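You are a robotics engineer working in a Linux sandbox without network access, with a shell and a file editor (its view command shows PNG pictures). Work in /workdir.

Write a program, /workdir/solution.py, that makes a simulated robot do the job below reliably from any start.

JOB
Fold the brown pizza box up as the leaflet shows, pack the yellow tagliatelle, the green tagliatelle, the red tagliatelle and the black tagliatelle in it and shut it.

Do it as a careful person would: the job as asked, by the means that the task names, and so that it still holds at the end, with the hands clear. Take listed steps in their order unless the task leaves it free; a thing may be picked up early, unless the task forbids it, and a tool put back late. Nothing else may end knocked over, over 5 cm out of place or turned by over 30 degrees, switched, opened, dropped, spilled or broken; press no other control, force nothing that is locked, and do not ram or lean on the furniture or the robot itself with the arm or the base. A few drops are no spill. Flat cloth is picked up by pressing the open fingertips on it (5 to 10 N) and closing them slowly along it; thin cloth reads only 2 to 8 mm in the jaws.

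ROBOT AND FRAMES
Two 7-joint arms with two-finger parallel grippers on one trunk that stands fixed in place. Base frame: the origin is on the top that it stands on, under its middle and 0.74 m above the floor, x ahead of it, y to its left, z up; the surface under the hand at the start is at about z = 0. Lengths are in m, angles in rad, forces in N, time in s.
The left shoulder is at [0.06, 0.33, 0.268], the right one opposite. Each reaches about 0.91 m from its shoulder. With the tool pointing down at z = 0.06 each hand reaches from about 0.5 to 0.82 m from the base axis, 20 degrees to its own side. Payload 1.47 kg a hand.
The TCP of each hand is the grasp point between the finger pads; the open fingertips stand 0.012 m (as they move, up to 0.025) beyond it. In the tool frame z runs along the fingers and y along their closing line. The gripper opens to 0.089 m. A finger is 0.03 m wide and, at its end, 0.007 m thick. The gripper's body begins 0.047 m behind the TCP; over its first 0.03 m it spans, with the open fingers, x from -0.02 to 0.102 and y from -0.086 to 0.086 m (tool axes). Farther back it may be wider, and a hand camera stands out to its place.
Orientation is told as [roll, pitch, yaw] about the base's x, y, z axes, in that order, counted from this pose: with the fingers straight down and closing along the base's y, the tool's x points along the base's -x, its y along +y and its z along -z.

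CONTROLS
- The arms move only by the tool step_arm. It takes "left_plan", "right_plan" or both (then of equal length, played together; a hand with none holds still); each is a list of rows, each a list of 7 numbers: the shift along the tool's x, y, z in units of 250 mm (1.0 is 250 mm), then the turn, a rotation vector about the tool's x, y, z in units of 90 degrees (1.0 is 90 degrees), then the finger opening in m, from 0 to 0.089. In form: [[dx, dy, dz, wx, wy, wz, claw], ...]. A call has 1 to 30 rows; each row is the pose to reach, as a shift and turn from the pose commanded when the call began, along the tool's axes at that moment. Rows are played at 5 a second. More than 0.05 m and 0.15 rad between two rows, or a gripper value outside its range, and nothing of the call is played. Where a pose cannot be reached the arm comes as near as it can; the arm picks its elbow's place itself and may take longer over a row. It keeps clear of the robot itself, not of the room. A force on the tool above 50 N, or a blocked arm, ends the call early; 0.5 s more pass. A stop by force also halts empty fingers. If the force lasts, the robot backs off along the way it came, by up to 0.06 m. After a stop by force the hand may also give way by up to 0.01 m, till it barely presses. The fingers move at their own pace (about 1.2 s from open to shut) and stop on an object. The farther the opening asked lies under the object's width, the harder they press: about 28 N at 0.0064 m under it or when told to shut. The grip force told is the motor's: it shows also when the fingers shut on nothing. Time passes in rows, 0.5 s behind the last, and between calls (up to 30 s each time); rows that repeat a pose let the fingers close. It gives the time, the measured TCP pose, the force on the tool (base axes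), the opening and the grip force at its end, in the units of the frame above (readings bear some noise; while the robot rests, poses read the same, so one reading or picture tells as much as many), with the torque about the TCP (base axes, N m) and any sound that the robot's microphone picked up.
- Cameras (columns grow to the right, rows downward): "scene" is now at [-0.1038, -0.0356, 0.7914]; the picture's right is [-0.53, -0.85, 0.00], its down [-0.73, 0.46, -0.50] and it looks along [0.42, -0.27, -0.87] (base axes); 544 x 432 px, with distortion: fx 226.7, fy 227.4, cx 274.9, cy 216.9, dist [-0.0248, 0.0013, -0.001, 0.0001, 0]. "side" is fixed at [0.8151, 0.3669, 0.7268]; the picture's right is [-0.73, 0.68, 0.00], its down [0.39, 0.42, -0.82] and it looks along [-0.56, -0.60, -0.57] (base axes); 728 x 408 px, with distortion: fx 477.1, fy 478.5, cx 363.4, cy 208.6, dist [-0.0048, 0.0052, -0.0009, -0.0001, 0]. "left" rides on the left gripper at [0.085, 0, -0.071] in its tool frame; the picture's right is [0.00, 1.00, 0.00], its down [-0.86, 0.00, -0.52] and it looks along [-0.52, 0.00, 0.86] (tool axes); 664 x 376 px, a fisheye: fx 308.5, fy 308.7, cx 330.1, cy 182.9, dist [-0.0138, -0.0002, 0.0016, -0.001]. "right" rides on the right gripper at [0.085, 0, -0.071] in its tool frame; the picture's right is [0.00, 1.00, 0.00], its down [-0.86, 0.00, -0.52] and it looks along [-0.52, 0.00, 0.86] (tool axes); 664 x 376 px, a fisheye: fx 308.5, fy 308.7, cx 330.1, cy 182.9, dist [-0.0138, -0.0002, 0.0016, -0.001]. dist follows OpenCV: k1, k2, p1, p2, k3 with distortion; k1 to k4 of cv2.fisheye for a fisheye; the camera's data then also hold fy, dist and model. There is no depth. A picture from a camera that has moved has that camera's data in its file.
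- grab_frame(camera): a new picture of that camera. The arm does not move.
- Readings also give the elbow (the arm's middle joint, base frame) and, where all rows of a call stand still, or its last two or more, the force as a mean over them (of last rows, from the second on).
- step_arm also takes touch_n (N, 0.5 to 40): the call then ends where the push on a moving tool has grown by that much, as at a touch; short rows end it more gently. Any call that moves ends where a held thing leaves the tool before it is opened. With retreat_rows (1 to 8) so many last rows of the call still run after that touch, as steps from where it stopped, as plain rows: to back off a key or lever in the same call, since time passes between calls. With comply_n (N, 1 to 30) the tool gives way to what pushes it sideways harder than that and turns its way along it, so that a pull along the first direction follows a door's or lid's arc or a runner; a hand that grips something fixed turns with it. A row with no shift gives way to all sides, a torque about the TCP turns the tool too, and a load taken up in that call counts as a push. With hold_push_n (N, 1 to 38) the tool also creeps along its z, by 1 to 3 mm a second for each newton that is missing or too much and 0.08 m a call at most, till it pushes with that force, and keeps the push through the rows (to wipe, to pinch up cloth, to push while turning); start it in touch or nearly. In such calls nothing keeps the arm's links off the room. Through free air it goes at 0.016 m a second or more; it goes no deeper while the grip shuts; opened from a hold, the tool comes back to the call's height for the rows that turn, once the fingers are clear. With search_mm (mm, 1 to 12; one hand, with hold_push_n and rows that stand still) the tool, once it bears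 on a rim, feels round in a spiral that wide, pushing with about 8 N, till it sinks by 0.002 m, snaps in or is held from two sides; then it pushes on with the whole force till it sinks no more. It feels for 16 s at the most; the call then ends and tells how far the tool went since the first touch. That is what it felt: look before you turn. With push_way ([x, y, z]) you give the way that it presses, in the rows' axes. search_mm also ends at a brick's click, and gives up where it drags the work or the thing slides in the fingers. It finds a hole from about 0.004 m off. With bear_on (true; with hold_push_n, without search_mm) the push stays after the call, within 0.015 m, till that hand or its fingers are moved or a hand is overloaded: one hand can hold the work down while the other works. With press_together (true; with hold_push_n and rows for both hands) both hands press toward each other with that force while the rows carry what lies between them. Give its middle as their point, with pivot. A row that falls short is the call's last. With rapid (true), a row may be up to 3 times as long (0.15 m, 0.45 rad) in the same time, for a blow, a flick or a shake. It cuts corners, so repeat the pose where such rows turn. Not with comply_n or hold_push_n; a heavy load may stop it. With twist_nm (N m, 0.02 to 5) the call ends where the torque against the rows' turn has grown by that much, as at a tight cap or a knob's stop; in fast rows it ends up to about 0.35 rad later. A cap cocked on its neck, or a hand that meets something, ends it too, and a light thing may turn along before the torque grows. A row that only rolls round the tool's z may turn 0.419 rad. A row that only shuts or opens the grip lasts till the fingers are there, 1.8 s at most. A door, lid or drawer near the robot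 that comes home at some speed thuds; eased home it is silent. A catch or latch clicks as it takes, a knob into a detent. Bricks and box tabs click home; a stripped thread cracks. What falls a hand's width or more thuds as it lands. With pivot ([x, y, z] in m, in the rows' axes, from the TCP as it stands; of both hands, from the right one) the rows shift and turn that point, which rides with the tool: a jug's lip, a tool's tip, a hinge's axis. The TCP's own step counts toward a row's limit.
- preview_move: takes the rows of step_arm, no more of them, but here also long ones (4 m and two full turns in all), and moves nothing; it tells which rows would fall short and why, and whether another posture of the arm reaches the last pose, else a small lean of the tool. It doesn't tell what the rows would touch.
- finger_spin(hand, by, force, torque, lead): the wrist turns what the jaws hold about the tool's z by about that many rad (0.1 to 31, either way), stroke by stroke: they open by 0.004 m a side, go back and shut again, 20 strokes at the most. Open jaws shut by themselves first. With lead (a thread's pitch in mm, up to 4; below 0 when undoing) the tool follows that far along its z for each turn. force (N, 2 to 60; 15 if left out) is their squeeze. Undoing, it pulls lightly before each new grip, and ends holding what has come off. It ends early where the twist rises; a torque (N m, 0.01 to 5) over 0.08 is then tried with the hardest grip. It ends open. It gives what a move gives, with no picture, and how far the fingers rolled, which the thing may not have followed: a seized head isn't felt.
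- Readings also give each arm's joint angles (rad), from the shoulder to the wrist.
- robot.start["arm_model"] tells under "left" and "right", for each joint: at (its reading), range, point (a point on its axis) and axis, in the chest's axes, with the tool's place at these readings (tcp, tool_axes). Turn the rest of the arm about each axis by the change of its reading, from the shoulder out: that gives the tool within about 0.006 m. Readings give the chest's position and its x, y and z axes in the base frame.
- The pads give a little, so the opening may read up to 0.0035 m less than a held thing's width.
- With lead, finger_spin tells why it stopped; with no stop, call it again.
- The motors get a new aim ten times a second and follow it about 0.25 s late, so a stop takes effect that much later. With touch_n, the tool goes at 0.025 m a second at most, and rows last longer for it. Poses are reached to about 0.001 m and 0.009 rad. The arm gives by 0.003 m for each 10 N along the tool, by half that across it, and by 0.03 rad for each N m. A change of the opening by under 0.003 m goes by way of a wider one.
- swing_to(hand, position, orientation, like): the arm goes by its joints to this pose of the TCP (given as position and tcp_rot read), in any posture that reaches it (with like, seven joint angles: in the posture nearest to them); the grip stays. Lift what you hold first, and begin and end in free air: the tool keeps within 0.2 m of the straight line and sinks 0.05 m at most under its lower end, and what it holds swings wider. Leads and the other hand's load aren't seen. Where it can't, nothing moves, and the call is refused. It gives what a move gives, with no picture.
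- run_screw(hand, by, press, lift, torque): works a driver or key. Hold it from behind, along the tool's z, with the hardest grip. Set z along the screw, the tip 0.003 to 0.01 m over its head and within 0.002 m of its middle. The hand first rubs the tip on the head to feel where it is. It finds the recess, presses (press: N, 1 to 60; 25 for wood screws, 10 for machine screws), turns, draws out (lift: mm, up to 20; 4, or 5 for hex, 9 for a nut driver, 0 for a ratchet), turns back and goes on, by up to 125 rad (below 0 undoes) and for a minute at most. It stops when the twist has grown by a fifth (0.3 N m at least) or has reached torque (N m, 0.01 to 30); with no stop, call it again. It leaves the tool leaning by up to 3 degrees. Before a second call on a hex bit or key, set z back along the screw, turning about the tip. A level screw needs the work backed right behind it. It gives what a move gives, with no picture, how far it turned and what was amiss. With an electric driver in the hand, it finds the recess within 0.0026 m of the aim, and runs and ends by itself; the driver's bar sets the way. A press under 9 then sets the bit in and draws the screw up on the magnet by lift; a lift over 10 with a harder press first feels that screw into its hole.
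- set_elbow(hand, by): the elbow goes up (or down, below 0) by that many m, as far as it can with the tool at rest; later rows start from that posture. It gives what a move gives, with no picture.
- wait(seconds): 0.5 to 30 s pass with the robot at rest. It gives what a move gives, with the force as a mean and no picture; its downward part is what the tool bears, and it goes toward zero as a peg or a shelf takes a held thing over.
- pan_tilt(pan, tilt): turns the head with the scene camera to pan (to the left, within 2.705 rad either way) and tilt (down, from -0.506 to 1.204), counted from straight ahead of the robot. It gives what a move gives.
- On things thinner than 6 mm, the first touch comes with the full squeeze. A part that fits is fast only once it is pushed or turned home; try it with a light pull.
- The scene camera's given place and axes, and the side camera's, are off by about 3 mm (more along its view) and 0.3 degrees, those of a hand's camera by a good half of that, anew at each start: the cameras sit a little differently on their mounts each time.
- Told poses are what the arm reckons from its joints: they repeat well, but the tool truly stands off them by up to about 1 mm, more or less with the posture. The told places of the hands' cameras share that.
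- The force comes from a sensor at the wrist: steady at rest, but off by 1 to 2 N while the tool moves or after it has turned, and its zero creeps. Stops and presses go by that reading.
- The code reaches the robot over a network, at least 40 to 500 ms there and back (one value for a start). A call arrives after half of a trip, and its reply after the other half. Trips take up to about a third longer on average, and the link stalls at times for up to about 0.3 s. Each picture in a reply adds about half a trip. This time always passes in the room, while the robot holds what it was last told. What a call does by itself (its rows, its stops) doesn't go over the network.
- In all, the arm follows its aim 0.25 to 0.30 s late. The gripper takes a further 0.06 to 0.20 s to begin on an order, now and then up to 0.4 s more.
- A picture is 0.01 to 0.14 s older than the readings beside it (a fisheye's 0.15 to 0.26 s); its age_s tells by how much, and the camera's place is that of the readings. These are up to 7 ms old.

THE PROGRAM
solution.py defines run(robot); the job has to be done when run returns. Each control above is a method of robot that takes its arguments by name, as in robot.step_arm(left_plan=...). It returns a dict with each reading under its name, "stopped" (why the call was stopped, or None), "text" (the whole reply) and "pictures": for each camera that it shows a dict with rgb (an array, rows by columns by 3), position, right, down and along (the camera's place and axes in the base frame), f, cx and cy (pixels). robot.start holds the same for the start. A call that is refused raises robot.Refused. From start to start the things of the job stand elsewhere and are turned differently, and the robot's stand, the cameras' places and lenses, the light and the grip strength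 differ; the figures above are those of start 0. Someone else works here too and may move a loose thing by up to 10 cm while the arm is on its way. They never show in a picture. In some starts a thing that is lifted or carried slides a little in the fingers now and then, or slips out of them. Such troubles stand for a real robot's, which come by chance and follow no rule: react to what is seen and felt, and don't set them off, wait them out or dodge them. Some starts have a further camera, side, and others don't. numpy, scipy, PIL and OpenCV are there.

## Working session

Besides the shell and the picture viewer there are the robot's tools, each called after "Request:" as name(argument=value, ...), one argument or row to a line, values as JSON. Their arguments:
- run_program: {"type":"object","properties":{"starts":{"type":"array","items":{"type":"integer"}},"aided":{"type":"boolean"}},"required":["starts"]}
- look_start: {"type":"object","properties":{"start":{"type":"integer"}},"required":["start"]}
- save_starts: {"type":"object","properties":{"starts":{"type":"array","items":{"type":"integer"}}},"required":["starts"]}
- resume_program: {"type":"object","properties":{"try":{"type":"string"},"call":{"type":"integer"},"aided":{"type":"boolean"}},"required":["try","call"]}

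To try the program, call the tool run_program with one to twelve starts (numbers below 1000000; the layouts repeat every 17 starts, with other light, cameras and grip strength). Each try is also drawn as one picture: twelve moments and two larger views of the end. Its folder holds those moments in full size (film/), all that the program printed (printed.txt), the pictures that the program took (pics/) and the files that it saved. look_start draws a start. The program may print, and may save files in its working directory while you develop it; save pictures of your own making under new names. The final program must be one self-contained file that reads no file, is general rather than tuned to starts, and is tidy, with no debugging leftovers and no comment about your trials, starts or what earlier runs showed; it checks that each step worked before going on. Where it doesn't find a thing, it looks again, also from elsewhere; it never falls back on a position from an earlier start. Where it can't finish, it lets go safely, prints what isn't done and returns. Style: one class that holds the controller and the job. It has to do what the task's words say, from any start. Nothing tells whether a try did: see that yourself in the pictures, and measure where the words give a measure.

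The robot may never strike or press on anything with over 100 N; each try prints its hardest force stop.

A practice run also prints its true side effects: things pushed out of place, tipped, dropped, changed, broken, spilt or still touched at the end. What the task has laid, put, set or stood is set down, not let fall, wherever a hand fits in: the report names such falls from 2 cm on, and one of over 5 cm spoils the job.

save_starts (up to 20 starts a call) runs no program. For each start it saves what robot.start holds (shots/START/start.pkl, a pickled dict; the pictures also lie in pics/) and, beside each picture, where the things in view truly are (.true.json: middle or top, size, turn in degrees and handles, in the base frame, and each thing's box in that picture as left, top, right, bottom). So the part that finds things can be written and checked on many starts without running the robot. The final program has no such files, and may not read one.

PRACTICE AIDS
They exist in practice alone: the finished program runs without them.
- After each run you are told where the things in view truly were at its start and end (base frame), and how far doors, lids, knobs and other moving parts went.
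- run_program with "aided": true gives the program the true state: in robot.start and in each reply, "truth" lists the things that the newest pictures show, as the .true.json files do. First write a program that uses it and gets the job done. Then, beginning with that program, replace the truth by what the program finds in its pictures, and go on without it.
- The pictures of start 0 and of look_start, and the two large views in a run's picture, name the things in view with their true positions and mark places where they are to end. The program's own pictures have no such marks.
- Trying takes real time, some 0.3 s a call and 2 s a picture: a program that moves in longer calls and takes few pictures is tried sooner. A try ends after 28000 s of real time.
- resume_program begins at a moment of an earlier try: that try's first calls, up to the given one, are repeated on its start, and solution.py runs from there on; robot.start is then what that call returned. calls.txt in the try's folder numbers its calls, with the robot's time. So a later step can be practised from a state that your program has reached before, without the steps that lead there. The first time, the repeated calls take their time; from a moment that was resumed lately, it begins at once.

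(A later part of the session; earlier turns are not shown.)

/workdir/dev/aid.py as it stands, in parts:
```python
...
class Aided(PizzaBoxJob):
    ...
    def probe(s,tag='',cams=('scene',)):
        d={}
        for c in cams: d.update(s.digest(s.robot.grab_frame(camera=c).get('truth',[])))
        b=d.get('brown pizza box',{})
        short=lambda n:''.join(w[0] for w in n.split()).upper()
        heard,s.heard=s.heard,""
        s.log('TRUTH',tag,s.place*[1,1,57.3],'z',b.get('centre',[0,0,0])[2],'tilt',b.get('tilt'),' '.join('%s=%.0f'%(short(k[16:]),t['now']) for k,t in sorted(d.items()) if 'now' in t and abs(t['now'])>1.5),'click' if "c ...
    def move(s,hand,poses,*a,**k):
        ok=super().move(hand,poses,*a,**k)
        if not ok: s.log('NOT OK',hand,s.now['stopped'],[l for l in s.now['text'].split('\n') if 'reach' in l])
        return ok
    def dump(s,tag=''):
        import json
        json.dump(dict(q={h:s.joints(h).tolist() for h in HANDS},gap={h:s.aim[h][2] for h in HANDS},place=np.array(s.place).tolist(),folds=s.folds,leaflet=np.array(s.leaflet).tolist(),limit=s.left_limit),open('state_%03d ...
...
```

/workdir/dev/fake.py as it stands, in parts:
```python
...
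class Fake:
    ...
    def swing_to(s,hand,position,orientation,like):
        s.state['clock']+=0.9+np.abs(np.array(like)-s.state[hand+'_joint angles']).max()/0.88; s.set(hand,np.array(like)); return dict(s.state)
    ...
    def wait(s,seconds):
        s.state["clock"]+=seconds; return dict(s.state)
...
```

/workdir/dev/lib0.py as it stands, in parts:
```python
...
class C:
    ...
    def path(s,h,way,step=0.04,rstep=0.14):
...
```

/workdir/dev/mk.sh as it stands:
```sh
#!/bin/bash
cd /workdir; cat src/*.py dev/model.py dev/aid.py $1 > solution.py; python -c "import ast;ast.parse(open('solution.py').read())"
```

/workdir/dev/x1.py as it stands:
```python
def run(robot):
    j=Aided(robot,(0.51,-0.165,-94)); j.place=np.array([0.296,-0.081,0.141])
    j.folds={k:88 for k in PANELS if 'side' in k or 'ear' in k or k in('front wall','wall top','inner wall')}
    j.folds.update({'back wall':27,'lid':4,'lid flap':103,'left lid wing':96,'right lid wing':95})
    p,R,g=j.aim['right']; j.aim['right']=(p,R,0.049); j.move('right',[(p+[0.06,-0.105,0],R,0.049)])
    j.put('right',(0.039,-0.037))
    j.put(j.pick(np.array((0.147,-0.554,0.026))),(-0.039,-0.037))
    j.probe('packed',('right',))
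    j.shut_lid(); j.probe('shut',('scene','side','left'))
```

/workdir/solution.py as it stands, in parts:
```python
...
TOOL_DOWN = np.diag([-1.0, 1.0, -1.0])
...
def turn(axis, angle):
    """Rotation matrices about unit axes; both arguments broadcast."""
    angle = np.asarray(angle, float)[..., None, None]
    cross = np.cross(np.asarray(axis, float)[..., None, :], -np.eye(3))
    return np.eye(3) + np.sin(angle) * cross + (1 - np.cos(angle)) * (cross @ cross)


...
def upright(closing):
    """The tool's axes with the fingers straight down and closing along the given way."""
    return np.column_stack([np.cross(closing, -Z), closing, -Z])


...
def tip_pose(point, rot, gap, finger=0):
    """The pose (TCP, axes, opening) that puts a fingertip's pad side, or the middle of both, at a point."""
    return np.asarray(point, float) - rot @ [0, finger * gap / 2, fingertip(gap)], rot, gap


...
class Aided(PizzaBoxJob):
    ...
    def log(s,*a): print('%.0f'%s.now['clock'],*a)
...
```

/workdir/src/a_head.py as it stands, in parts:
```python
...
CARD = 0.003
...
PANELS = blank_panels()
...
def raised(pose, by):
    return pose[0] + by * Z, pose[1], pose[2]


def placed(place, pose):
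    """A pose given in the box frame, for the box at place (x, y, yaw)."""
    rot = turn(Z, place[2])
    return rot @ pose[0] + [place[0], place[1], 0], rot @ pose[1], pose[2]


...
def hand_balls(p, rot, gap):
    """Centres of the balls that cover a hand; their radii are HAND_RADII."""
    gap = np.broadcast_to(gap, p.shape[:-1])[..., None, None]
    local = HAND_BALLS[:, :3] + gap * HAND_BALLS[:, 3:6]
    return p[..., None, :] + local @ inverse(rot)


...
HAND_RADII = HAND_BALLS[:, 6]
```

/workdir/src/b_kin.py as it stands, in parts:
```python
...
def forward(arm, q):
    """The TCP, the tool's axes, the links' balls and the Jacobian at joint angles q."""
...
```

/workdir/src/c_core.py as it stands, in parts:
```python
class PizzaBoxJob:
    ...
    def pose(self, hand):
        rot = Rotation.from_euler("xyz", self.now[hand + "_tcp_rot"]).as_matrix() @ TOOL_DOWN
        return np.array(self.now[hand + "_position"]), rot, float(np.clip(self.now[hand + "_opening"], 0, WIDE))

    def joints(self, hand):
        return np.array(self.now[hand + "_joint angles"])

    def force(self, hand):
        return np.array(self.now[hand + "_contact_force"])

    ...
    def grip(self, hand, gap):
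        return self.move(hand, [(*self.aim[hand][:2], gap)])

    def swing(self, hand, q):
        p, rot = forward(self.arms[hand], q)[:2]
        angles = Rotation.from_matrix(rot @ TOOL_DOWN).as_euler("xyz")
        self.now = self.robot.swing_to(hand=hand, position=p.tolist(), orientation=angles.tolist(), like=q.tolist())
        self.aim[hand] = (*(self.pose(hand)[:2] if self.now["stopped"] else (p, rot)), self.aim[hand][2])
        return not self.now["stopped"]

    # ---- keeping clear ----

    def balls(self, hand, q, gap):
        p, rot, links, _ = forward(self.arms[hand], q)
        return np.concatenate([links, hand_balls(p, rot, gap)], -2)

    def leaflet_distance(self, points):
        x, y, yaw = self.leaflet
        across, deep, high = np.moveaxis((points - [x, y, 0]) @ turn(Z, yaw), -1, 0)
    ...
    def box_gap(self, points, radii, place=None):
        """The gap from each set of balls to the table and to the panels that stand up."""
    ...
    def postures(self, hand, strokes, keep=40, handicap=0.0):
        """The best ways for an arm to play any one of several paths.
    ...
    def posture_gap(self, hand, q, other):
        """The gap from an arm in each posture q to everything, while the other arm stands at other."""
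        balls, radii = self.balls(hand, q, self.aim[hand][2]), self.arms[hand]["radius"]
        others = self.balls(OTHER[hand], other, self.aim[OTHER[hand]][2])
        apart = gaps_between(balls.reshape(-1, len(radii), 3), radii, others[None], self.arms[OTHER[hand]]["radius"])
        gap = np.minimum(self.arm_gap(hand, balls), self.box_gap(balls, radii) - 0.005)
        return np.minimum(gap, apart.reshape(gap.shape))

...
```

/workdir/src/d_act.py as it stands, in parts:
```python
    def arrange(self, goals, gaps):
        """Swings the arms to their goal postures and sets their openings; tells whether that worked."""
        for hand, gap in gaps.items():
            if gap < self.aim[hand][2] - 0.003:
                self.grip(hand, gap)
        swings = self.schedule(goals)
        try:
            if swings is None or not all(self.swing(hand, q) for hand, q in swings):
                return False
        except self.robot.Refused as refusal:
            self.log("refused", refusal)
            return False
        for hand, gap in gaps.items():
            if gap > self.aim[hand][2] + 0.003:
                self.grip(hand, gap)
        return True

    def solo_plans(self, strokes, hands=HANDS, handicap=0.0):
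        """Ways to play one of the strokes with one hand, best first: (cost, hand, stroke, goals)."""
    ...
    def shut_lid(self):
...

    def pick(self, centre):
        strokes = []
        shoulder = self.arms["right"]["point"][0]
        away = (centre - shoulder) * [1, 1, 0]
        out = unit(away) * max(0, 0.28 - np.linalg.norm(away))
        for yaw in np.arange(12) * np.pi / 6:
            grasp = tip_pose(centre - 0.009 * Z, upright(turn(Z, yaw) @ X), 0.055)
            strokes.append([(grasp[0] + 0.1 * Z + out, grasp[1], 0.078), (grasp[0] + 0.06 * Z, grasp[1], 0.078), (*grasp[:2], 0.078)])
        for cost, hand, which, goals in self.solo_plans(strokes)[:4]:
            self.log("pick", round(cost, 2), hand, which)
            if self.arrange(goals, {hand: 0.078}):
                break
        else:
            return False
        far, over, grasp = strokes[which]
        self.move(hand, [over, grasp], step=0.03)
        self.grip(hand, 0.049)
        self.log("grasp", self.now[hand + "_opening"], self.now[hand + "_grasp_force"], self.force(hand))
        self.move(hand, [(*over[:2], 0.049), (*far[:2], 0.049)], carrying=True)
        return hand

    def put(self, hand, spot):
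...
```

Request:
resume_program(
  try="033_start2",
  call=295,
  aided=true,
)

```text
start 2: the program crashed; ended at 566 s after 12 calls; force stops 0; side effects: nest red is still touched; picture: runs/034_start2/film.png
truly, at the start (base frame, m): brown pizza box middle [0.11, -0.165, 0.002], turned 2.0 degrees; yellow tagliatelle middle [0.391, -0.491, 0.014], turned 91.0 degrees; brown pizza box inside top [0.11, -0.163, 0.003], turned 2.0 degrees; green tagliatelle middle [0.557, -0.528, 0.014], turned 1.0 degrees; red tagliatelle middle [0.14, -0.466, 0.026], turned 175.0 degrees; black tagliatelle middle [0.147, -0.554, 0.026], turned -145.0 degrees; leaflet middle [0.51, -0.165, 0.133], turned -94.0 degrees; brown pizza box right back ear middle [0.224, -0.038, 0.002], turned to 0.0 degrees (shut 90.0, open 0.0); brown pizza box right side middle [0.228, -0.161, 0.002], turned to 0.0 degrees (shut 90.0, open 0.0); pasta board middle [0.093, -0.514, 0.006], turned -85.0 degrees; brown pizza box right lid wing middle [0.21, 0.083, 0.002], turned to 0.0 degrees (shut 90.0, open 0.0); brown pizza box right front ear middle [0.232, -0.283, 0.002], turned to -0.0 degrees (shut 90.0, open 0.0); brown pizza box back wall middle [0.106, -0.041, 0.002], turned to -0.0 degrees (shut 90.0, open 0.0); crumb tray middle [0.37, -0.62, 0.01], turned -3.0 degrees; brown pizza box lid middle [0.102, 0.077, 0.002], turned to 0.0 degrees (shut 90.0, open 0.0)
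truly, at the end (base frame, m): brown pizza box middle [0.296, -0.081, 0.002], turned 8.0 degrees; yellow tagliatelle middle [0.329, -0.039, 0.017], turned -89.0 degrees; brown pizza box inside top [0.296, -0.079, 0.003], turned 8.0 degrees; green tagliatelle middle [0.253, -0.05, 0.017], turned 69.0 degrees; red tagliatelle middle [0.463, 0.055, 0.545], turned -173.0 degrees; black tagliatelle middle [0.147, -0.554, 0.026], turned -145.0 degrees; brown pizza box lid flap middle [0.256, 0.201, 0.136], turned to 102.6 degrees (shut 90.0, open 0.0); brown pizza box right lid wing middle [0.35, 0.143, 0.093], turned to 94.3 degrees (shut 90.0, open 0.0); brown pizza box lid middle [0.265, 0.139, 0.073], turned to 3.7 degrees (shut 90.0, open 0.0); brown pizza box left lid wing middle [0.182, 0.119, 0.093], turned to 96.4 degrees (shut 90.0, open 0.0)
truly, parts that move: brown pizza box right back ear turns from 90 (shut) to 0 (open) degrees: 0 at the start, 0 to 89.2 on the way, 82.4 at the end; brown pizza box right side turns from 90 (shut) to 0 (open) degrees: 0 at the start, 0 to 88.8 on the way, 88.8 at the end; brown pizza box right lid wing turns from 90 (shut) to 0 (open) degrees: 0 at the start, 0 to 162.3 on the way, 94.3 at the end; brown pizza box right front ear turns from 90 (shut) to 0 (open) degrees: -0 at the start, -0 to 90.8 on the way, 89.6 at the end; brown pizza box back wall turns from 90 (shut) to 0 (open) degrees: -0 at the start, -0.2 to 27.3 on the way, 27.3 at the end; brown pizza box lid turns from 90 (shut) to 0 (open) degrees: 0 at the start, -1.7 to 3.7 on the way, 3.7 at the end; brown pizza box wall top turns from 90 (shut) to 0 (open) degrees: 80.8 at the start, 80.2 to 80.8 on the way, 80.2 at the end; brown pizza box inner wall turns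 from 90 (shut) to 0 (open) degrees: 98.3 at the start, 98.3 to 98.9 on the way, 98.9 at the end
545 put 0.56 right 5 -2.9533077769899885e-05
552 refused it found no way there; nothing moved
552 put 0.61 right 11 -2.9533077769899885e-05
557 refused it found no way there; nothing moved
557 put 0.62 right 10 0.00017061043117834115
562 refused it found no way there; nothing moved
562 put 0.62 right 7 -2.9533077769941518e-05
562 refused it found no way there; nothing moved
562 pick 1.91 right 7
562 refused it found no way there; nothing moved
562 pick 1.91 right 11
562 refused it found no way there; nothing moved
562 pick 1.93 right 8
562 refused it found no way there; nothing moved
562 pick 1.93 right 0
562 refused it found no way there; nothing moved
Traceback (most recent call last):
  File "solution.py", line 1032, in run
    j.put(j.pick(np.array((0.147,-0.554,0.026))),(-0.039,-0.037))
    ~~~~~^^^^^^^^^^^^^^^^^^^^^^^^^^^^^^^^^^^^^^^^^^^^^^^^^^^^^^^^
  File "solution.py", line 963, in put
    for cost, hand, which, goals in self.solo_plans(strokes, (hand,), -60 * np.minimum(room, 0.005))[:4]:
                                    ~~~~~~~~~~~~~~~^^^^^^^^^^^^^^^^^^^^^^^^^^^^^^^^^^^^^^^^^^^^^^^^^
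  File "solution.py", line 557, in solo_plans
    for cost, which, q, swept in self.postures(hand, strokes, 6, handicap):
                                 ~~~~~~~~~~~~~^^^^^^^^^^^^^^^^^^^^^^^^^^^^
  File "solution.py", line 380, in postures
    arm = self.arms[hand]
          ~~~~~~~~~^^^^^^
KeyError: False
```

```bash
cd /workdir; tail -14 runs/034_start2/calls.txt; ls runs/034_start2 runs/034_start2/film; cat runs/034_start2/printed.txt | head -5
```

```text
286 524.3 s step_arm
287 525.8 s step_arm
288 529.3 s swing_to
289 531.7 s swing_to
290 535.9 s swing_to
291 537.2 s step_arm
292 538.8 s step_arm
293 540.8 s step_arm
294 542.2 s step_arm
295 543.5 s wait
296 545.4 s step_arm
297 551.9 s swing_to
298 557.0 s swing_to
299 562.1 s swing_to
runs/034_start2:
calls.txt
film
film.png
printed.txt
solution.py

runs/034_start2/film:
00_296s.png
01_312s.png
02_329s.png
03_352s.png
04_371s.png
05_394s.png
06_442s.png
07_471s.png
08_497s.png
09_524s.png
10_552s.png
11_566s.png
545 put 0.56 right 5 -2.9533077769899885e-05
552 refused it found no way there; nothing moved
552 put 0.61 right 11 -2.9533077769899885e-05
557 refused it found no way there; nothing moved
557 put 0.62 right 10 0.00017061043117834115
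```

View /workdir/runs/034_start2/film.png

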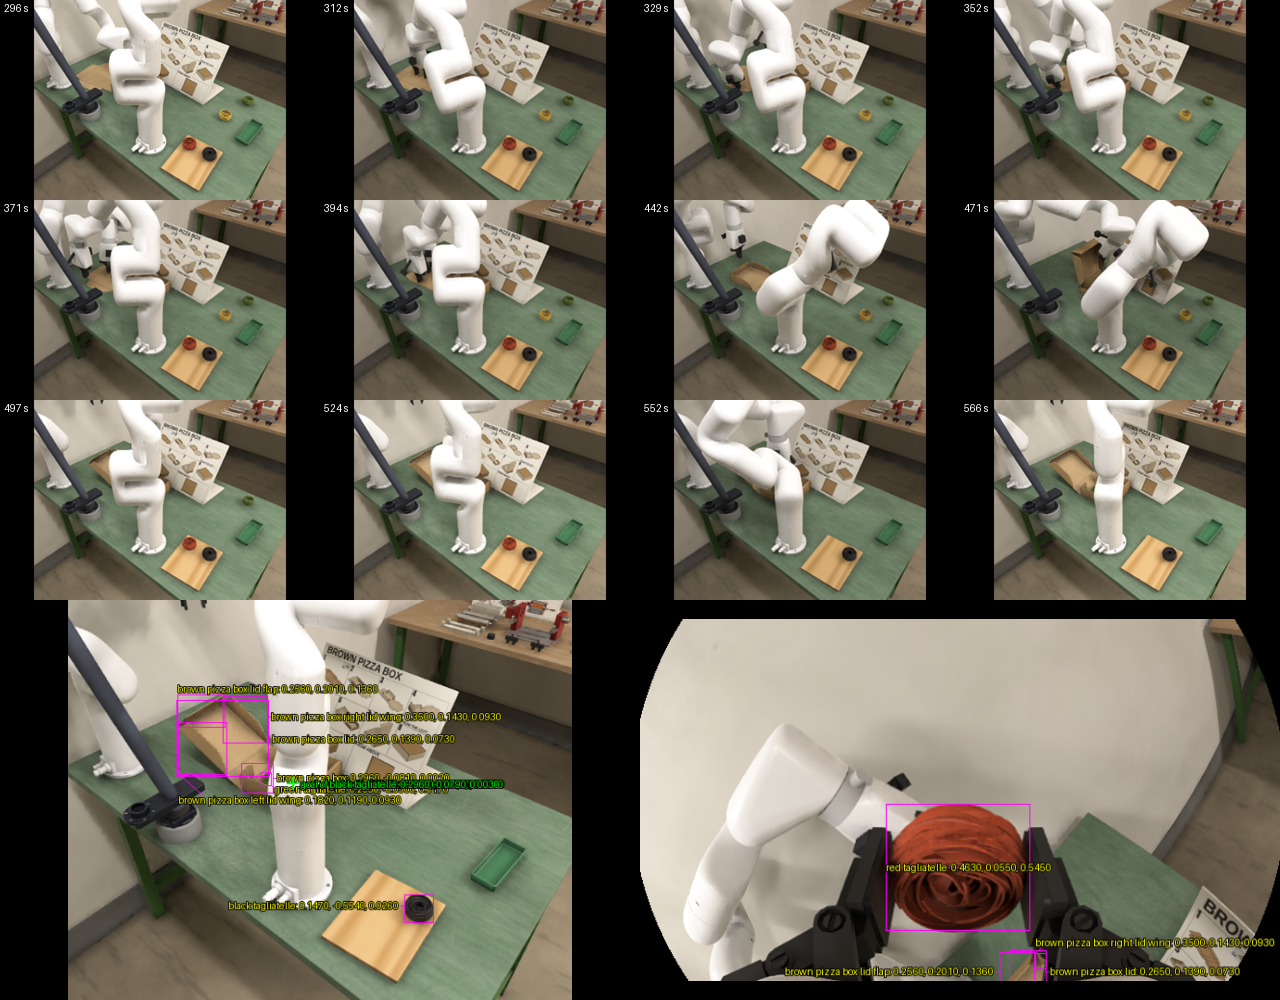

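```bash
cd /workdir && cat > dev/x2.py <<'E'
def run(robot):
    j=Aided(robot,(0.51,-0.165,-94)); j.place=np.array([0.296,-0.081,0.141]); h='right'
    j.folds={k:88 for k in PANELS if 'side' in k or 'ear' in k or k in('front wall','wall top','inner wall')}
    j.folds.update({'back wall':27,'lid':4,'lid flap':103,'left lid wing':96,'right lid wing':95})
    p,R,g=j.aim[h]; j.aim[h]=(p,R,0.049); print('q',j.joints(h),'left',j.joints('left'),j.pose('left')[0])
    j.move(h,[(p+[0.06,-0.105,0],R,0.049)]); print('q',j.joints(h)); j.dump('a')
    plain=j.swing
    def info(a,b):
        q=np.linspace(a,b,16); t,R=forward(j.arms[h],q)[:2]; line=np.linspace(t[0],t[-1],16)
        return 'gap %.3f stray %.3f sink %.3f tilt %.2f'%(j.posture_gap(h,q,j.joints('left')).min(),np.linalg.norm(t-line,axis=1).max(),min(t[0,2],t[-1,2])-t[:,2].min(),np.arccos(-R[:,2,2]).max())
    def swing(hand,q,depth=0):
        a=j.joints(hand)
        try:
            ok=plain(hand,q); print(depth,'ok',hand,q,info(a,q),'err %.2f'%np.abs(j.joints(hand)-q).max()); return ok
        except robot.Refused as e:
            print(depth,'REFUSED',hand,q,info(a,q))
            if depth>=3: raise
            return swing(hand,(a+q)/2,depth+1) and swing(hand,q,depth+1)
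    j.swing=swing
    j.put('right',(0.039,-0.037))
E
dev/mk.sh dev/x2.py
```

```text
(no output)
```

Request:
resume_program(
  try="033_start2",
  call=295,
  aided=true,
)

```text
start 2: the program ran to its end; ended at 568 s after 14 calls; force stops 0; side effects: none; picture: runs/035_start2/film.png
truly, at the start (base frame, m): brown pizza box middle [0.11, -0.165, 0.002], turned 2.0 degrees; yellow tagliatelle middle [0.391, -0.491, 0.014], turned 91.0 degrees; brown pizza box inside top [0.11, -0.163, 0.003], turned 2.0 degrees; green tagliatelle middle [0.557, -0.528, 0.014], turned 1.0 degrees; red tagliatelle middle [0.14, -0.466, 0.026], turned 175.0 degrees; black tagliatelle middle [0.147, -0.554, 0.026], turned -145.0 degrees; leaflet middle [0.51, -0.165, 0.133], turned -94.0 degrees; brown pizza box right back ear middle [0.224, -0.038, 0.002], turned to 0.0 degrees (shut 90.0, open 0.0); brown pizza box right side middle [0.228, -0.161, 0.002], turned to 0.0 degrees (shut 90.0, open 0.0); pasta board middle [0.093, -0.514, 0.006], turned -85.0 degrees; brown pizza box right lid wing middle [0.21, 0.083, 0.002], turned to 0.0 degrees (shut 90.0, open 0.0); brown pizza box right front ear middle [0.232, -0.283, 0.002], turned to -0.0 degrees (shut 90.0, open 0.0); brown pizza box back wall middle [0.106, -0.041, 0.002], turned to -0.0 degrees (shut 90.0, open 0.0); crumb tray middle [0.37, -0.62, 0.01], turned -3.0 degrees; brown pizza box lid middle [0.102, 0.077, 0.002], turned to 0.0 degrees (shut 90.0, open 0.0)
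truly, at the end (base frame, m): brown pizza box middle [0.296, -0.081, 0.002], turned 8.0 degrees; yellow tagliatelle middle [0.329, -0.039, 0.017], turned -89.0 degrees; brown pizza box inside top [0.296, -0.079, 0.003], turned 8.0 degrees; green tagliatelle middle [0.253, -0.05, 0.017], turned 69.0 degrees; red tagliatelle middle [0.341, -0.112, 0.017], turned 94.0 degrees; black tagliatelle middle [0.147, -0.554, 0.026], turned -145.0 degrees; brown pizza box wall top middle [0.309, -0.174, 0.055], turned to 80.2 degrees (shut 90.0, open 0.0); brown pizza box inner wall middle [0.309, -0.17, 0.03], turned to 98.9 degrees (shut 90.0, open 0.0); brown pizza box right side middle [0.387, -0.068, 0.028], turned to 88.8 degrees (shut 90.0, open 0.0); brown pizza box front wall middle [0.31, -0.177, 0.028], turned to 89.5 degrees (shut 90.0, open 0.0); brown pizza box right back ear middle [0.345, 0.024, 0.029], turned to 82.4 degrees (shut 90.0, open 0.0); brown pizza box left side middle [0.205, -0.094, 0.028], turned to 88.8 degrees (shut 90.0, open 0.0); leaflet middle [0.51, -0.165, 0.133], turned -94.0 degrees; brown pizza box left back ear middle [0.22, 0.006, 0.029], turned to 82.4 degrees (shut 90.0, open 0.0); brown pizza box back wall middle [0.279, 0.038, 0.014], turned to 27.3 degrees (shut 90.0, open 0.0); brown pizza box right lid wing middle [0.35, 0.143, 0.093], turned to 94.3 degrees (shut 90.0, open 0.0)
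truly, parts that move: brown pizza box right back ear turns from 90 (shut) to 0 (open) degrees: 0 at the start, 0 to 82.4 on the way, 82.4 at the end; brown pizza box right side turns from 90 (shut) to 0 (open) degrees: 0 at the start, 0 to 88.8 on the way, 88.8 at the end; brown pizza box right lid wing turns from 90 (shut) to 0 (open) degrees: 0 at the start, 0 to 94.3 on the way, 94.3 at the end; brown pizza box right front ear turns from 90 (shut) to 0 (open) degrees: -0 at the start, -0 to -0 on the way, -0 at the end; brown pizza box back wall turns from 90 (shut) to 0 (open) degrees: -0 at the start, -0 to 27.3 on the way, 27.3 at the end; brown pizza box lid turns from 90 (shut) to 0 (open) degrees: 0 at the start, 0 to 3.7 on the way, 3.7 at the end; brown pizza box lid flap turns from 90 (shut) to 0 (open) degrees: 102.6 at the start, 102.6 to 102.6 on the way, 102.6 at the end; brown pizza box wall top turns from 90 (shut) to 0 (open) degrees: 80.2 at the start, 80.2 to 80.2 on the way, 80.2 at the end
q [-1.665 -0.494  0.438  2.74  -2.876 -0.873  2.22 ] left [-0.063 -0.548  0.045  2.128  0.023  1.56   1.047] [0.372 0.329 0.373]
q [-2.531 -0.061  1.449  2.325 -3.06  -0.826  2.529]
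545 put 0.56 right 5 -2.9533077769899885e-05
0 ok right [-0.783 -0.819  1.152  2.4   -2.366 -1.262  2.55 ] gap 0.042 stray 0.094 sink 0.000 tilt 0.11 err 0.01
0 REFUSED right [ 1.204 -0.214  0.156  2.215 -0.352  0.109  2.623] gap 0.041 stray 0.180 sink 0.000 tilt 1.38
1 ok right [ 0.21  -0.522  0.652  2.31  -1.355 -0.58   2.584] gap 0.041 stray 0.055 sink 0.000 tilt 1.27 err 0.07
1 REFUSED right [ 1.204 -0.214  0.156  2.215 -0.352  0.109  2.623] gap 0.071 stray 0.064 sink 0.000 tilt 1.36
2 REFUSED right [ 0.742 -0.357  0.381  2.264 -0.856 -0.216  2.597] gap 0.071 stray 0.016 sink 0.000 tilt 1.36
3 ok right [ 0.51  -0.429  0.494  2.289 -1.109 -0.378  2.584] gap 0.071 stray 0.004 sink 0.000 tilt 1.36 err 0.10
3 ok right [ 0.742 -0.357  0.381  2.264 -0.856 -0.216  2.597] gap 0.071 stray 0.002 sink 0.000 tilt 1.36 err 0.07
2 ok right [ 1.204 -0.214  0.156  2.215 -0.352  0.109  2.623] gap 0.071 stray 0.018 sink 0.000 tilt 1.34 err 0.05
0 ok right [ 0.415 -0.242  0.248  2.596  0.084  0.782  2.55 ] gap 0.059 stray 0.086 sink 0.000 tilt 1.04 err 0.01
565 down [ 0.9 -0.7  0.1]
```

```bash
cd /workdir && tail -2 runs/035_start2/calls.txt && python - <<'E'
s=open('src/c_core.py').read()
old=s[s.index("    def swing(self"):s.index("    # ---- keeping clear")]
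new='''    def swing(self, hand, q, halvings=3):
        """Takes an arm to a posture by its joints, in shorter stretches where the robot refuses a long one."""
        p, rot = forward(self.arms[hand], q)[:2]
        angles = Rotation.from_matrix(rot @ TOOL_DOWN).as_euler("xyz")
        try:
            self.now = self.robot.swing_to(hand=hand, position=p.tolist(), orientation=angles.tolist(), like=q.tolist())
        except self.robot.Refused:
            self.log("refused", hand, halvings, self.joints(hand), q)
            return halvings > 0 and all(self.swing(hand, via, halvings - 1) for via in ((self.joints(hand) + q) / 2, q))
        self.aim[hand] = (*(self.pose(hand)[:2] if self.now["stopped"] else (p, rot)), self.aim[hand][2])
        return not self.now["stopped"]

'''
s=s.replace(old,new)
open('src/c_core.py','w').write(s)
s=open('src/d_act.py').read()
s=s.replace('''        try:
            if swings is None or not all(self.swing(hand, q) for hand, q in swings):
                return False
        except self.robot.Refused as refusal:
            self.log("refused", refusal)
            return False
''','''        if swings is None or not all(self.swing(hand, q) for hand, q in swings):
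            return False
''')
open('src/d_act.py','w').write(s)
E
cat > dev/t7.py <<'E'
import sys,time; sys.path.insert(0,'/workdir/dev')
import numpy as np
from fake import Fake
ns={}; exec(compile(open('/workdir/solution.py').read(),'/workdir/solution.py','exec'),ns); globals().update(ns)
for n in range(17):
    j=Aided(Fake(n,ns)); out=[]
    if n in(6,14): j.left_limit=0.79
    for c in('yellow','green','red','black'):
        t=j.known.get(c+' tagliatelle')
        if t is None: out.append(c+' unseen'); continue
        centre=np.array(t['centre']); res=[]
        for tilts in((0,),(-0.3,0.3),(-0.55,0.55)):
            strokes=[]
            for yaw in np.arange(12)*np.pi/6:
                for tilt in tilts:
                    g=tip_pose(centre-0.009*Z+0.015*abs(np.sin(tilt))*Z,upright(turn(Z,yaw)@X)@turn(Y,tilt),0.055)
                    strokes.append([(g[0]+0.09*Z,g[1],0.078),(*g[:2],0.078)])
            w=j.postures('right',strokes,6)
            res.append('%.1f%s'%(w[0][0],'F' if np.cos(w[0][2][4])<0 else '') if w else '--')
        out.append('%s(%.2f,%.2f r%.2f) %s'%(c[0],*centre[:2],np.hypot(centre[0]-0.06,centre[1]+0.33),'/'.join(res)))
    print(n,'  '.join(out))
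E
dev/mk.sh dev/x1.py; OMP_NUM_THREADS=1 python dev/t7.py
```

```text
305 566.4 s step_arm
306 567.8 s step_arm
0 y(0.51,-0.50 r0.48) 0.2/0.2/0.3  g(0.56,-0.63 r0.58) 0.2/0.2/0.3  r(0.14,-0.47 r0.16) 2.2F/1.7F/0.8  b(0.18,-0.54 r0.25) 1.7F/0.5/0.3
1 y(0.47,-0.36 r0.41) 0.5/0.3/0.3  g(0.56,-0.58 r0.56) 0.2/0.2/0.3  r(0.18,-0.47 r0.19) 1.7F/1.6F/0.4  b(0.19,-0.56 r0.26) 1.3/0.3/0.3
2 y(0.39,-0.49 r0.37) 0.2/0.3/0.3  g(0.56,-0.53 r0.53) 0.2/0.2/0.3  r(0.14,-0.47 r0.16) 2.2F/1.7F/0.8  b(0.15,-0.55 r0.24) 1.7F/0.6/0.3
3 y(0.55,-0.12 r0.53) 0.2/0.3/0.4  g(0.71,-0.26 r0.66) 0.2/0.2/0.3  r(0.34,-0.37 r0.28) 1.1/0.2/0.4  b(0.37,-0.46 r0.33) 0.3/0.3/0.4
4 y(0.54,-0.09 r0.53) 0.3/0.3/0.3  g(0.66,-0.17 r0.62) 0.2/0.2/0.3  r(0.36,-0.34 r0.31) 0.8/0.3/0.3  b(0.40,-0.42 r0.36) 0.2/0.3/0.4
5 y(0.38,-0.41 r0.33) 0.4/0.4/0.3  g(0.51,-0.68 r0.57) 0.2/0.2/0.3  r(0.17,-0.47 r0.18) 1.7F/1.4F/0.4  b(0.19,-0.56 r0.27) 1.3/0.3/0.3
6 y(0.43,-0.13 r0.42) 0.6/0.5/0.3  g(0.57,-0.31 r0.51) 0.2/0.3/0.3  r(0.22,-0.14 r0.25) 1.6F/0.5/0.5  b(0.22,-0.22 r0.19) 1.6F/1.3F/0.5
7 y(0.47,-0.53 r0.46) 0.2/0.2/0.2  g(0.58,-0.66 r0.61) 0.2/0.2/0.3  r(0.18,-0.49 r0.20) 1.6F/1.2/0.3  b(0.16,-0.57 r0.26) 1.3/0.3/0.3
8 y(0.38,-0.48 r0.36) 0.2/0.3/0.3  g(0.51,-0.61 r0.53) 0.2/0.2/0.2  r(0.21,-0.48 r0.21) 1.6F/0.9/0.3  b(0.20,-0.57 r0.28) 1.1/0.3/0.3
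9 y(0.39,-0.50 r0.37) 0.2/0.3/0.3  g(0.57,-0.63 r0.59) 0.2/0.2/0.3  r(0.16,-0.49 r0.19) 1.6F/1.3/0.4  b(0.14,-0.58 r0.26) 1.7F/0.4/0.3
10 y(0.48,-0.53 r0.47) 0.2/0.3/0.2  g(0.56,-0.65 r0.59) 0.2/0.2/0.3  r(0.18,-0.48 r0.19) 1.6F/1.4/0.4  b(0.18,-0.57 r0.26) 1.3/0.3/0.3
11 y(0.44,-0.37 r0.38) 0.2/0.4/0.4  g(0.51,-0.52 r0.49) 0.2/0.2/0.3  r(0.18,-0.46 r0.18) 1.8F/1.4F/0.5  b(0.22,-0.54 r0.26) 1.3/0.3/0.4
12 y(0.46,-0.46 r0.42) 0.7/0.3/0.3  g(0.50,-0.56 r0.50) 0.2/0.2/0.2  r(0.19,-0.44 r0.17) 2.0F/1.6F/0.7  b(0.20,-0.53 r0.24) 1.7F/0.6/0.3
13 y(0.47,-0.53 r0.45) 0.2/0.2/0.2  g(0.52,-0.66 r0.57) 0.2/0.2/0.2  r(0.19,-0.45 r0.17) 2.0F/1.5F/0.6  b(0.21,-0.53 r0.25) 1.7F/0.4/0.4
14 y(0.55,-0.12 r0.53) 0.2/0.3/0.3  g(0.54,-0.27 r0.48) 0.2/0.3/0.3  r(0.19,-0.14 r0.23) 1.6F/0.7/0.3  b(0.20,-0.23 r0.17) 2.1F/1.6F/0.8
15 y(0.47,-0.54 r0.46) 0.2/0.2/0.2  g(0.55,-0.53 r0.53) 0.2/0.2/0.2  r(0.25,-0.44 r0.22) 1.6F/0.9/0.4  b(0.26,-0.53 r0.28) 1.2/0.3/0.3
16 y(0.49,-0.52 r0.47) 0.2/0.2/0.3  g(0.55,-0.63 r0.57) 0.2/0.2/0.3  r(0.30,-0.43 r0.26) 1.5/0.3/0.4  b(0.30,-0.52 r0.31) 0.7/0.3/0.3
```

```bash
cd /workdir && python - <<'E'
s=open('src/d_act.py').read()
old=s[s.index("    def pick(self"):]
new='''    def nest_grasps(self, foot, tilts):
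        """Poses of a hand round a nest that stands at the foot point, and each one's lean."""
        grasps = []
        for yaw, tilt in itertools.product(np.arange(12) * np.pi / 6, tilts):
            rot = upright(turn(Z, yaw) @ X) @ turn(Y, tilt)
            height = 0.005 + 0.015 * abs(np.sin(tilt))
            grasps.append((tip_pose(foot + height * Z + rot[:, 2] * [1, 1, 0] * 0.004, rot, 0.055)[:2], tilt))
        return grasps

    def pick(self, foot):
        grasps = self.nest_grasps(foot, (0, -0.3, 0.3, -0.55, 0.55))
        strokes = [[(p + 0.09 * Z, rot, 0.078), (p, rot, 0.078)] for (p, rot), _ in grasps]
        for cost, hand, which, goals in self.solo_plans(strokes, handicap=[0.5 * abs(tilt) for _, tilt in grasps])[:4]:
            self.log("pick", round(cost, 2), hand, which, grasps[which][1])
            if self.arrange(goals, {hand: 0.078}):
                break
        else:
            return False
        over, grasp = strokes[which]
        self.move(hand, [grasp], step=0.03)
        self.grip(hand, 0.049)
        self.log("grasp", self.now[hand + "_opening"], self.now[hand + "_grasp_force"], self.force(hand))
        self.move(hand, [(*over[:2], 0.049)], carrying=True)
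        return hand, grasps[which][1]

    def put(self, hand, tilt, spot):
        grasps = self.nest_grasps(placed(self.place, (np.array([*spot, CARD]), TOOL_DOWN, 0))[0], (tilt,))
        strokes = [[(p + 0.1 * Z, rot, 0.049), (p, rot, 0.049)] for (p, rot), _ in grasps]
        room = np.array([self.box_gap(hand_balls(*stroke[1][:2], 0.066)[2:], HAND_RADII[2:]) for stroke in strokes])
        for cost, hand, which, goals in self.solo_plans(strokes, (hand,), -60 * np.minimum(room, 0.005))[:4]:
            self.log("put", round(cost, 2), hand, which, room[which])
            if self.arrange(goals, {}):
                over, down = strokes[which]
                self.move(hand, [raised(down, 0.008)], step=0.03, carrying=True)
                self.move(hand, [down], step=0.005, carrying=True)
                self.log("down", self.force(hand))
                self.grip(hand, 0.064)
                self.move(hand, [(*over[:2], 0.064)])
                return True
        return False
'''
s=s.replace(old,new)
open('src/d_act.py','w').write(s)
E
cat > dev/x1.py <<'E'
def run(robot):
    j=Aided(robot,(0.51,-0.165,-94)); j.place=np.array([0.296,-0.081,0.141])
    j.folds={k:88 for k in PANELS if 'side' in k or 'ear' in k or k in('front wall','wall top','inner wall')}
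    j.folds.update({'back wall':27,'lid':4,'lid flap':103,'left lid wing':96,'right lid wing':95})
    j.put(*j.pick(np.array((0.147,-0.554,0.012))),(-0.039,-0.037))
    j.probe('packed',('right',))
    j.shut_lid(); j.probe('shut',('scene','side','left'))
E
dev/mk.sh dev/x1.py
```

```text
(no output)
```

Request:
resume_program(
  try="035_start2",
  call=306,
  aided=true,
)

```text
start 2: the program ran to its end; ended at 623 s after 37 calls; force stops 0; side effects: tasting box lid is still touched; picture: runs/036_start2/film.png
truly, at the start (base frame, m): brown pizza box middle [0.11, -0.165, 0.002], turned 2.0 degrees; yellow tagliatelle middle [0.391, -0.491, 0.014], turned 91.0 degrees; brown pizza box inside top [0.11, -0.163, 0.003], turned 2.0 degrees; green tagliatelle middle [0.557, -0.528, 0.014], turned 1.0 degrees; red tagliatelle middle [0.14, -0.466, 0.026], turned 175.0 degrees; black tagliatelle middle [0.147, -0.554, 0.026], turned -145.0 degrees; leaflet middle [0.51, -0.165, 0.133], turned -94.0 degrees; brown pizza box right back ear middle [0.224, -0.038, 0.002], turned to 0.0 degrees (shut 90.0, open 0.0); brown pizza box right side middle [0.228, -0.161, 0.002], turned to 0.0 degrees (shut 90.0, open 0.0); pasta board middle [0.093, -0.514, 0.006], turned -85.0 degrees; brown pizza box right lid wing middle [0.21, 0.083, 0.002], turned to 0.0 degrees (shut 90.0, open 0.0); brown pizza box right front ear middle [0.232, -0.283, 0.002], turned to -0.0 degrees (shut 90.0, open 0.0); brown pizza box back wall middle [0.106, -0.041, 0.002], turned to -0.0 degrees (shut 90.0, open 0.0); crumb tray middle [0.37, -0.62, 0.01], turned -3.0 degrees; brown pizza box lid middle [0.102, 0.077, 0.002], turned to 0.0 degrees (shut 90.0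, open 0.0)
truly, at the end (base frame, m): brown pizza box middle [0.296, -0.083, 0.002], turned 8.0 degrees; black tagliatelle middle [0.262, -0.125, 0.017], turned 6.0 degrees; brown pizza box lid flap middle [0.306, -0.15, 0.113], turned to 102.2 degrees (shut 90.0, open 0.0); brown pizza box lid middle [0.293, -0.064, 0.095], turned to 69.1 degrees (shut 90.0, open 0.0); brown pizza box wall top middle [0.309, -0.175, 0.055], turned to 80.2 degrees (shut 90.0, open 0.0); brown pizza box right lid wing middle [0.38, -0.064, 0.077], turned to 94.3 degrees (shut 90.0, open 0.0); brown pizza box left lid wing middle [0.211, -0.088, 0.078], turned to 96.4 degrees (shut 90.0, open 0.0); brown pizza box inner wall middle [0.309, -0.172, 0.03], turned to 98.9 degrees (shut 90.0, open 0.0); brown pizza box front wall middle [0.31, -0.179, 0.028], turned to 89.6 degrees (shut 90.0, open 0.0); brown pizza box right side middle [0.387, -0.07, 0.028], turned to 89.3 degrees (shut 90.0, open 0.0); brown pizza box left side middle [0.205, -0.096, 0.028], turned to 89.4 degrees (shut 90.0, open 0.0); brown pizza box back wall middle [0.282, 0.015, 0.028], turned to 84.8 degrees (shut 90.0, open 0.0); leaflet middle [0.51, -0.165, 0.133], turned -94.0 degrees
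truly, parts that move: brown pizza box right back ear turns from 90 (shut) to 0 (open) degrees: 0 at the start, 0 to 90 on the way, 89.3 at the end; brown pizza box right side turns from 90 (shut) to 0 (open) degrees: 0 at the start, 0 to 89.4 on the way, 89.3 at the end; brown pizza box right lid wing turns from 90 (shut) to 0 (open) degrees: 0 at the start, 0 to 94.3 on the way, 94.3 at the end; brown pizza box right front ear turns from 90 (shut) to 0 (open) degrees: -0 at the start, -0 to 89.6 on the way, 89.6 at the end; brown pizza box back wall turns from 90 (shut) to 0 (open) degrees: -0 at the start, -0 to 90.5 on the way, 84.8 at the end; brown pizza box lid turns from 90 (shut) to 0 (open) degrees: 0 at the start, 0 to 90.6 on the way, 69.1 at the end; brown pizza box lid flap turns from 90 (shut) to 0 (open) degrees: 102.6 at the start, 102.2 to 102.6 on the way, 102.2 at the end; brown pizza box wall top turns from 90 (shut) to 0 (open) degrees: 80.2 at the start, 80.2 to 80.2 on the way, 80.2 at the end
567 pick 0.73 right 33 -0.55
576 grasp 0.0544 16.5 [ 0.4 -0.4  0.5]
578 put 0.45 right 11 0.006273620149575037
584 down [ 0.9 -1.1  0.3]
587 TRUTH packed [ 0.296 -0.081  8.253] z 0.002 tilt 0 BW=27 FW=90 IW=99 LBE=82 LS=89 RBE=82 RFE=90 RS=89 WT=80  (20s)
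587 shut 0.67 right 4
601 [ 0.6 -0.2 -0.1]
601 TRUTH  [ 0.296 -0.081  8.162] z 0.002 tilt 0 BW=76 IW=99 LBE=88 LLW=96 LS=89 L=15 LF=103 RBE=88 RLW=94 RS=89 WT=80  (37s)
604 [ 1.1 -0.3  0.8]
604 TRUTH  [ 0.296 -0.084  8.283] z 0.002 tilt 0 BW=90 FW=90 IW=99 LBE=90 LLW=96 LS=89 L=49 LF=102 RLW=94 RS=89 WT=80  (44s)
607 [ 1.  -0.5  0.9]
607 TRUTH  [ 0.296 -0.083  8.306] z 0.002 tilt 0 BW=90 FW=90 IW=99 LLW=96 LS=89 L=69 LF=102 RBE=90 RLW=94 RS=89 WT=80  (49s)
608 [ 0.8 -0.2  1. ]
608 TRUTH  [ 0.296 -0.083  8.29 ] z 0.002 tilt 0 BW=90 FW=90 IW=99 LLW=96 LS=89 L=79 LF=102 RBE=90 RLW=94 RS=89 WT=80  (54s)
610 [ 1.1 -0.4  1.4]
610 TRUTH  [ 0.296 -0.083  8.23 ] z 0.002 tilt 0 BW=90 FW=90 IW=99 LLW=96 LS=89 L=89 LF=102 RBE=90 RLW=94 RS=89 WT=80  (58s)
612 [ 0.7 -0.3  1.6]
612 TRUTH  [ 0.296 -0.083  8.23 ] z 0.002 tilt 0 BW=90 FW=90 IW=99 LLW=96 LS=89 L=91 LF=102 RBE=90 RLW=94 RS=89 WT=80  (63s)
622 TRUTH shut [ 0.296 -0.083  8.192] z 0.002 tilt 0 BW=85 FW=90 IW=99 LBE=89 LLW=96 LS=89 L=69 LF=102 RBE=89 RLW=94 RS=89 WT=80  (78s)
```

```bash
cd /workdir && tail -8 runs/036_start2/calls.txt; cat > dev/x2.py <<'E'
def run(robot):
    j=Aided(robot,(0.51,-0.165,-94)); hand='right'
    j.place=np.array([0.296,-0.083,0.143])
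    def go(d,tag):
        p,R,_=j.aim[hand]
        j.move(hand,[(p+d,R,0.0)]*2,step=0.02)
        j.log(tag,j.force(hand),j.pose(hand)[0][2],'CLICK' if 'click' in j.now['text'] else ''); j.probe('',(hand,'scene'))
    for k in range(5):
        go(-0.003*Z,'deeper')
        if j.force(hand)[2]>18: break
    j.now=robot.wait(seconds=8)
    go(0.02*Z,'up'); go(0.04*Z,'up'); go(0.12*Z,'up'); j.probe('',('side',))
E
dev/mk.sh dev/x2.py; ls runs/002_start0/pics/*.png runs/003_start0/pics/*.png | tr '\n' ' '
```

```text
336 612.0 s step_arm
337 612.2 s grab_frame
338 612.5 s grab_frame
339 620.3 s wait
340 621.6 s step_arm
341 621.8 s grab_frame
342 622.1 s grab_frame
343 622.4 s grab_frame
runs/002_start0/pics/000_left.png runs/002_start0/pics/000_right.png runs/002_start0/pics/000_scene.png runs/002_start0/pics/000_side.png runs/002_start0/pics/003_left.png runs/002_start0/pics/005_left.png runs/002_start0/pics/008_left.png runs/002_start0/pics/010_left.png runs/002_start0/pics/012_left.png runs/002_start0/pics/015_left.png runs/002_start0/pics/017_left.png runs/002_start0/pics/019_left.png runs/003_start0/pics/000_left.png runs/003_start0/pics/000_right.png runs/003_start0/pics/000_scene.png runs/003_start0/pics/000_side.png runs/003_start0/pics/007_scene.png runs/003_start0/pics/009_scene.png runs/003_start0/pics/011_scene.png runs/003_start0/pics/013_scene.png runs/003_start0/pics/015_scene.png runs/003_start0/pics/016_side.png runs/003_start0/pics/017_left.png runs/003_start0/pics/022_scene.png runs/003_start0/pics/023_side.png runs/003_start0/pics/024_left.png runs/003_start0/pics/025_right.png 
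```

Request:
resume_program(
  try="036_start2",
  call=339,
  aided=true,
)

```text
start 2: the program ran to its end; ended at 643 s after 23 calls; force stops 0; side effects: none; picture: runs/037_start2/film.png
truly, at the start (base frame, m): brown pizza box middle [0.11, -0.165, 0.002], turned 2.0 degrees; yellow tagliatelle middle [0.391, -0.491, 0.014], turned 91.0 degrees; brown pizza box inside top [0.11, -0.163, 0.003], turned 2.0 degrees; green tagliatelle middle [0.557, -0.528, 0.014], turned 1.0 degrees; red tagliatelle middle [0.14, -0.466, 0.026], turned 175.0 degrees; black tagliatelle middle [0.147, -0.554, 0.026], turned -145.0 degrees; leaflet middle [0.51, -0.165, 0.133], turned -94.0 degrees; brown pizza box right back ear middle [0.224, -0.038, 0.002], turned to 0.0 degrees (shut 90.0, open 0.0); brown pizza box right side middle [0.228, -0.161, 0.002], turned to 0.0 degrees (shut 90.0, open 0.0); pasta board middle [0.093, -0.514, 0.006], turned -85.0 degrees; brown pizza box right lid wing middle [0.21, 0.083, 0.002], turned to 0.0 degrees (shut 90.0, open 0.0); brown pizza box right front ear middle [0.232, -0.283, 0.002], turned to -0.0 degrees (shut 90.0, open 0.0); brown pizza box back wall middle [0.106, -0.041, 0.002], turned to -0.0 degrees (shut 90.0, open 0.0); crumb tray middle [0.37, -0.62, 0.01], turned -3.0 degrees; brown pizza box lid middle [0.102, 0.077, 0.002], turned to 0.0 degrees (shut 90.0, open 0.0)
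truly, at the end (base frame, m): brown pizza box middle [0.297, -0.082, 0.002], turned 8.0 degrees; green tagliatelle middle [0.254, -0.05, 0.017], turned 69.0 degrees; black tagliatelle middle [0.263, -0.124, 0.017], turned 6.0 degrees; brown pizza box lid flap middle [0.305, -0.137, 0.139], turned to 102.2 degrees (shut 90.0, open 0.0); brown pizza box lid middle [0.293, -0.054, 0.107], turned to 62.0 degrees (shut 90.0, open 0.0); brown pizza box left lid wing middle [0.211, -0.081, 0.092], turned to 96.4 degrees (shut 90.0, open 0.0); brown pizza box right lid wing middle [0.38, -0.057, 0.092], turned to 93.9 degrees (shut 90.0, open 0.0); brown pizza box wall top middle [0.31, -0.174, 0.055], turned to 80.1 degrees (shut 90.0, open 0.0); brown pizza box inner wall middle [0.31, -0.171, 0.03], turned to 99.0 degrees (shut 90.0, open 0.0); brown pizza box front wall middle [0.311, -0.178, 0.028], turned to 89.6 degrees (shut 90.0, open 0.0); brown pizza box left side middle [0.206, -0.095, 0.028], turned to 89.5 degrees (shut 90.0, open 0.0); brown pizza box right side middle [0.388, -0.069, 0.028], turned to 89.5 degrees (shut 90.0, open 0.0); leaflet middle [0.51, -0.165, 0.133], turned -94.0 degrees; brown pizza box back wall middle [0.283, 0.017, 0.028], turned to 83.0 degrees (shut 90.0, open 0.0); brown pizza box left back ear middle [0.222, 0.002, 0.028], turned to 89.2 degrees (shut 90.0, open 0.0); brown pizza box right back ear middle [0.346, 0.02, 0.028], turned to 89.2 degrees (shut 90.0, open 0.0)
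truly, parts that move: brown pizza box right back ear turns from 90 (shut) to 0 (open) degrees: 0 at the start, 0 to 89.2 on the way, 89.2 at the end; brown pizza box right side turns from 90 (shut) to 0 (open) degrees: 0 at the start, 0 to 89.5 on the way, 89.5 at the end; brown pizza box right lid wing turns from 90 (shut) to 0 (open) degrees: 0 at the start, 0 to 94.3 on the way, 93.9 at the end; brown pizza box right front ear turns from 90 (shut) to 0 (open) degrees: -0 at the start, -0 to -0 on the way, -0 at the end; brown pizza box back wall turns from 90 (shut) to 0 (open) degrees: -0 at the start, -0 to 90.5 on the way, 83 at the end; brown pizza box lid turns from 90 (shut) to 0 (open) degrees: 0 at the start, 0 to 92.9 on the way, 62 at the end; brown pizza box wall top turns from 90 (shut) to 0 (open) degrees: 80.2 at the start, 80.1 to 80.2 on the way, 80.1 at the end; brown pizza box inner wall turns from 90 (shut) to 0 (open) degrees: 98.9 at the start, 98.9 to 99 on the way, 99 at the end
621 deeper [ 0.3 -0.6  2.1] 0.0752 
621 TRUTH  [ 0.296 -0.083  8.23 ] z 0.002 tilt 0 BW=90 FW=90 IW=99 LLW=96 LS=90 L=92 LF=102 RLW=94 RS=90 WT=80  (5s)
623 deeper [-1.7 -2.5  8. ] 0.0749 
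623 TRUTH  [ 0.296 -0.083  8.244] z 0.002 tilt 0 BW=90 FW=90 IW=99 LLW=96 LS=90 L=92 LF=102 RLW=94 RS=90 WT=80  (9s)
625 deeper [-3.6 -4.7 15.5] 0.0744 
625 TRUTH  [ 0.296 -0.082  8.124] z 0.002 tilt 0 BW=90 FW=90 IW=99 LLW=96 LS=90 L=92 LF=102 RLW=94 RS=90 WT=80  (13s)
627 deeper [-4.4 -6.3 20.6] 0.0743 
627 TRUTH  [ 0.297 -0.082  8.027] z 0.002 tilt 0 BW=90 FW=90 IW=99 LLW=96 LS=90 L=92 LF=102 RLW=94 RS=90 WT=80  (17s)
637 up [ 0.4 -0.6  0.6] 0.0855 
637 TRUTH  [ 0.297 -0.082  8.116] z 0.002 tilt 0 BW=88 FW=90 IW=99 LLW=96 LS=90 L=91 LF=102 RLW=94 RS=90 WT=80  (31s)
639 up [ 1.  -0.7  0.5] 0.1259 
639 TRUTH  [ 0.297 -0.082  8.111] z 0.002 tilt 0 BW=86 FW=90 IW=99 LLW=96 LS=90 L=78 LF=102 RLW=94 RS=90 WT=80  (35s)
642 up [ 0.7 -0.6  0.2] 0.2457 
642 TRUTH  [ 0.297 -0.082  8.178] z 0.002 tilt 0 FW=90 IW=99 LLW=96 LS=90 L=62 LF=102 RLW=94 RS=90 WT=80  (41s)
642 TRUTH  [ 0.297 -0.082  8.07 ] z 0.002 tilt 0 BW=83 FW=90 IW=99 LBE=89 LLW=96 LS=90 L=62 LF=102 RBE=89 RLW=94 RS=90 WT=80  (42s)
```

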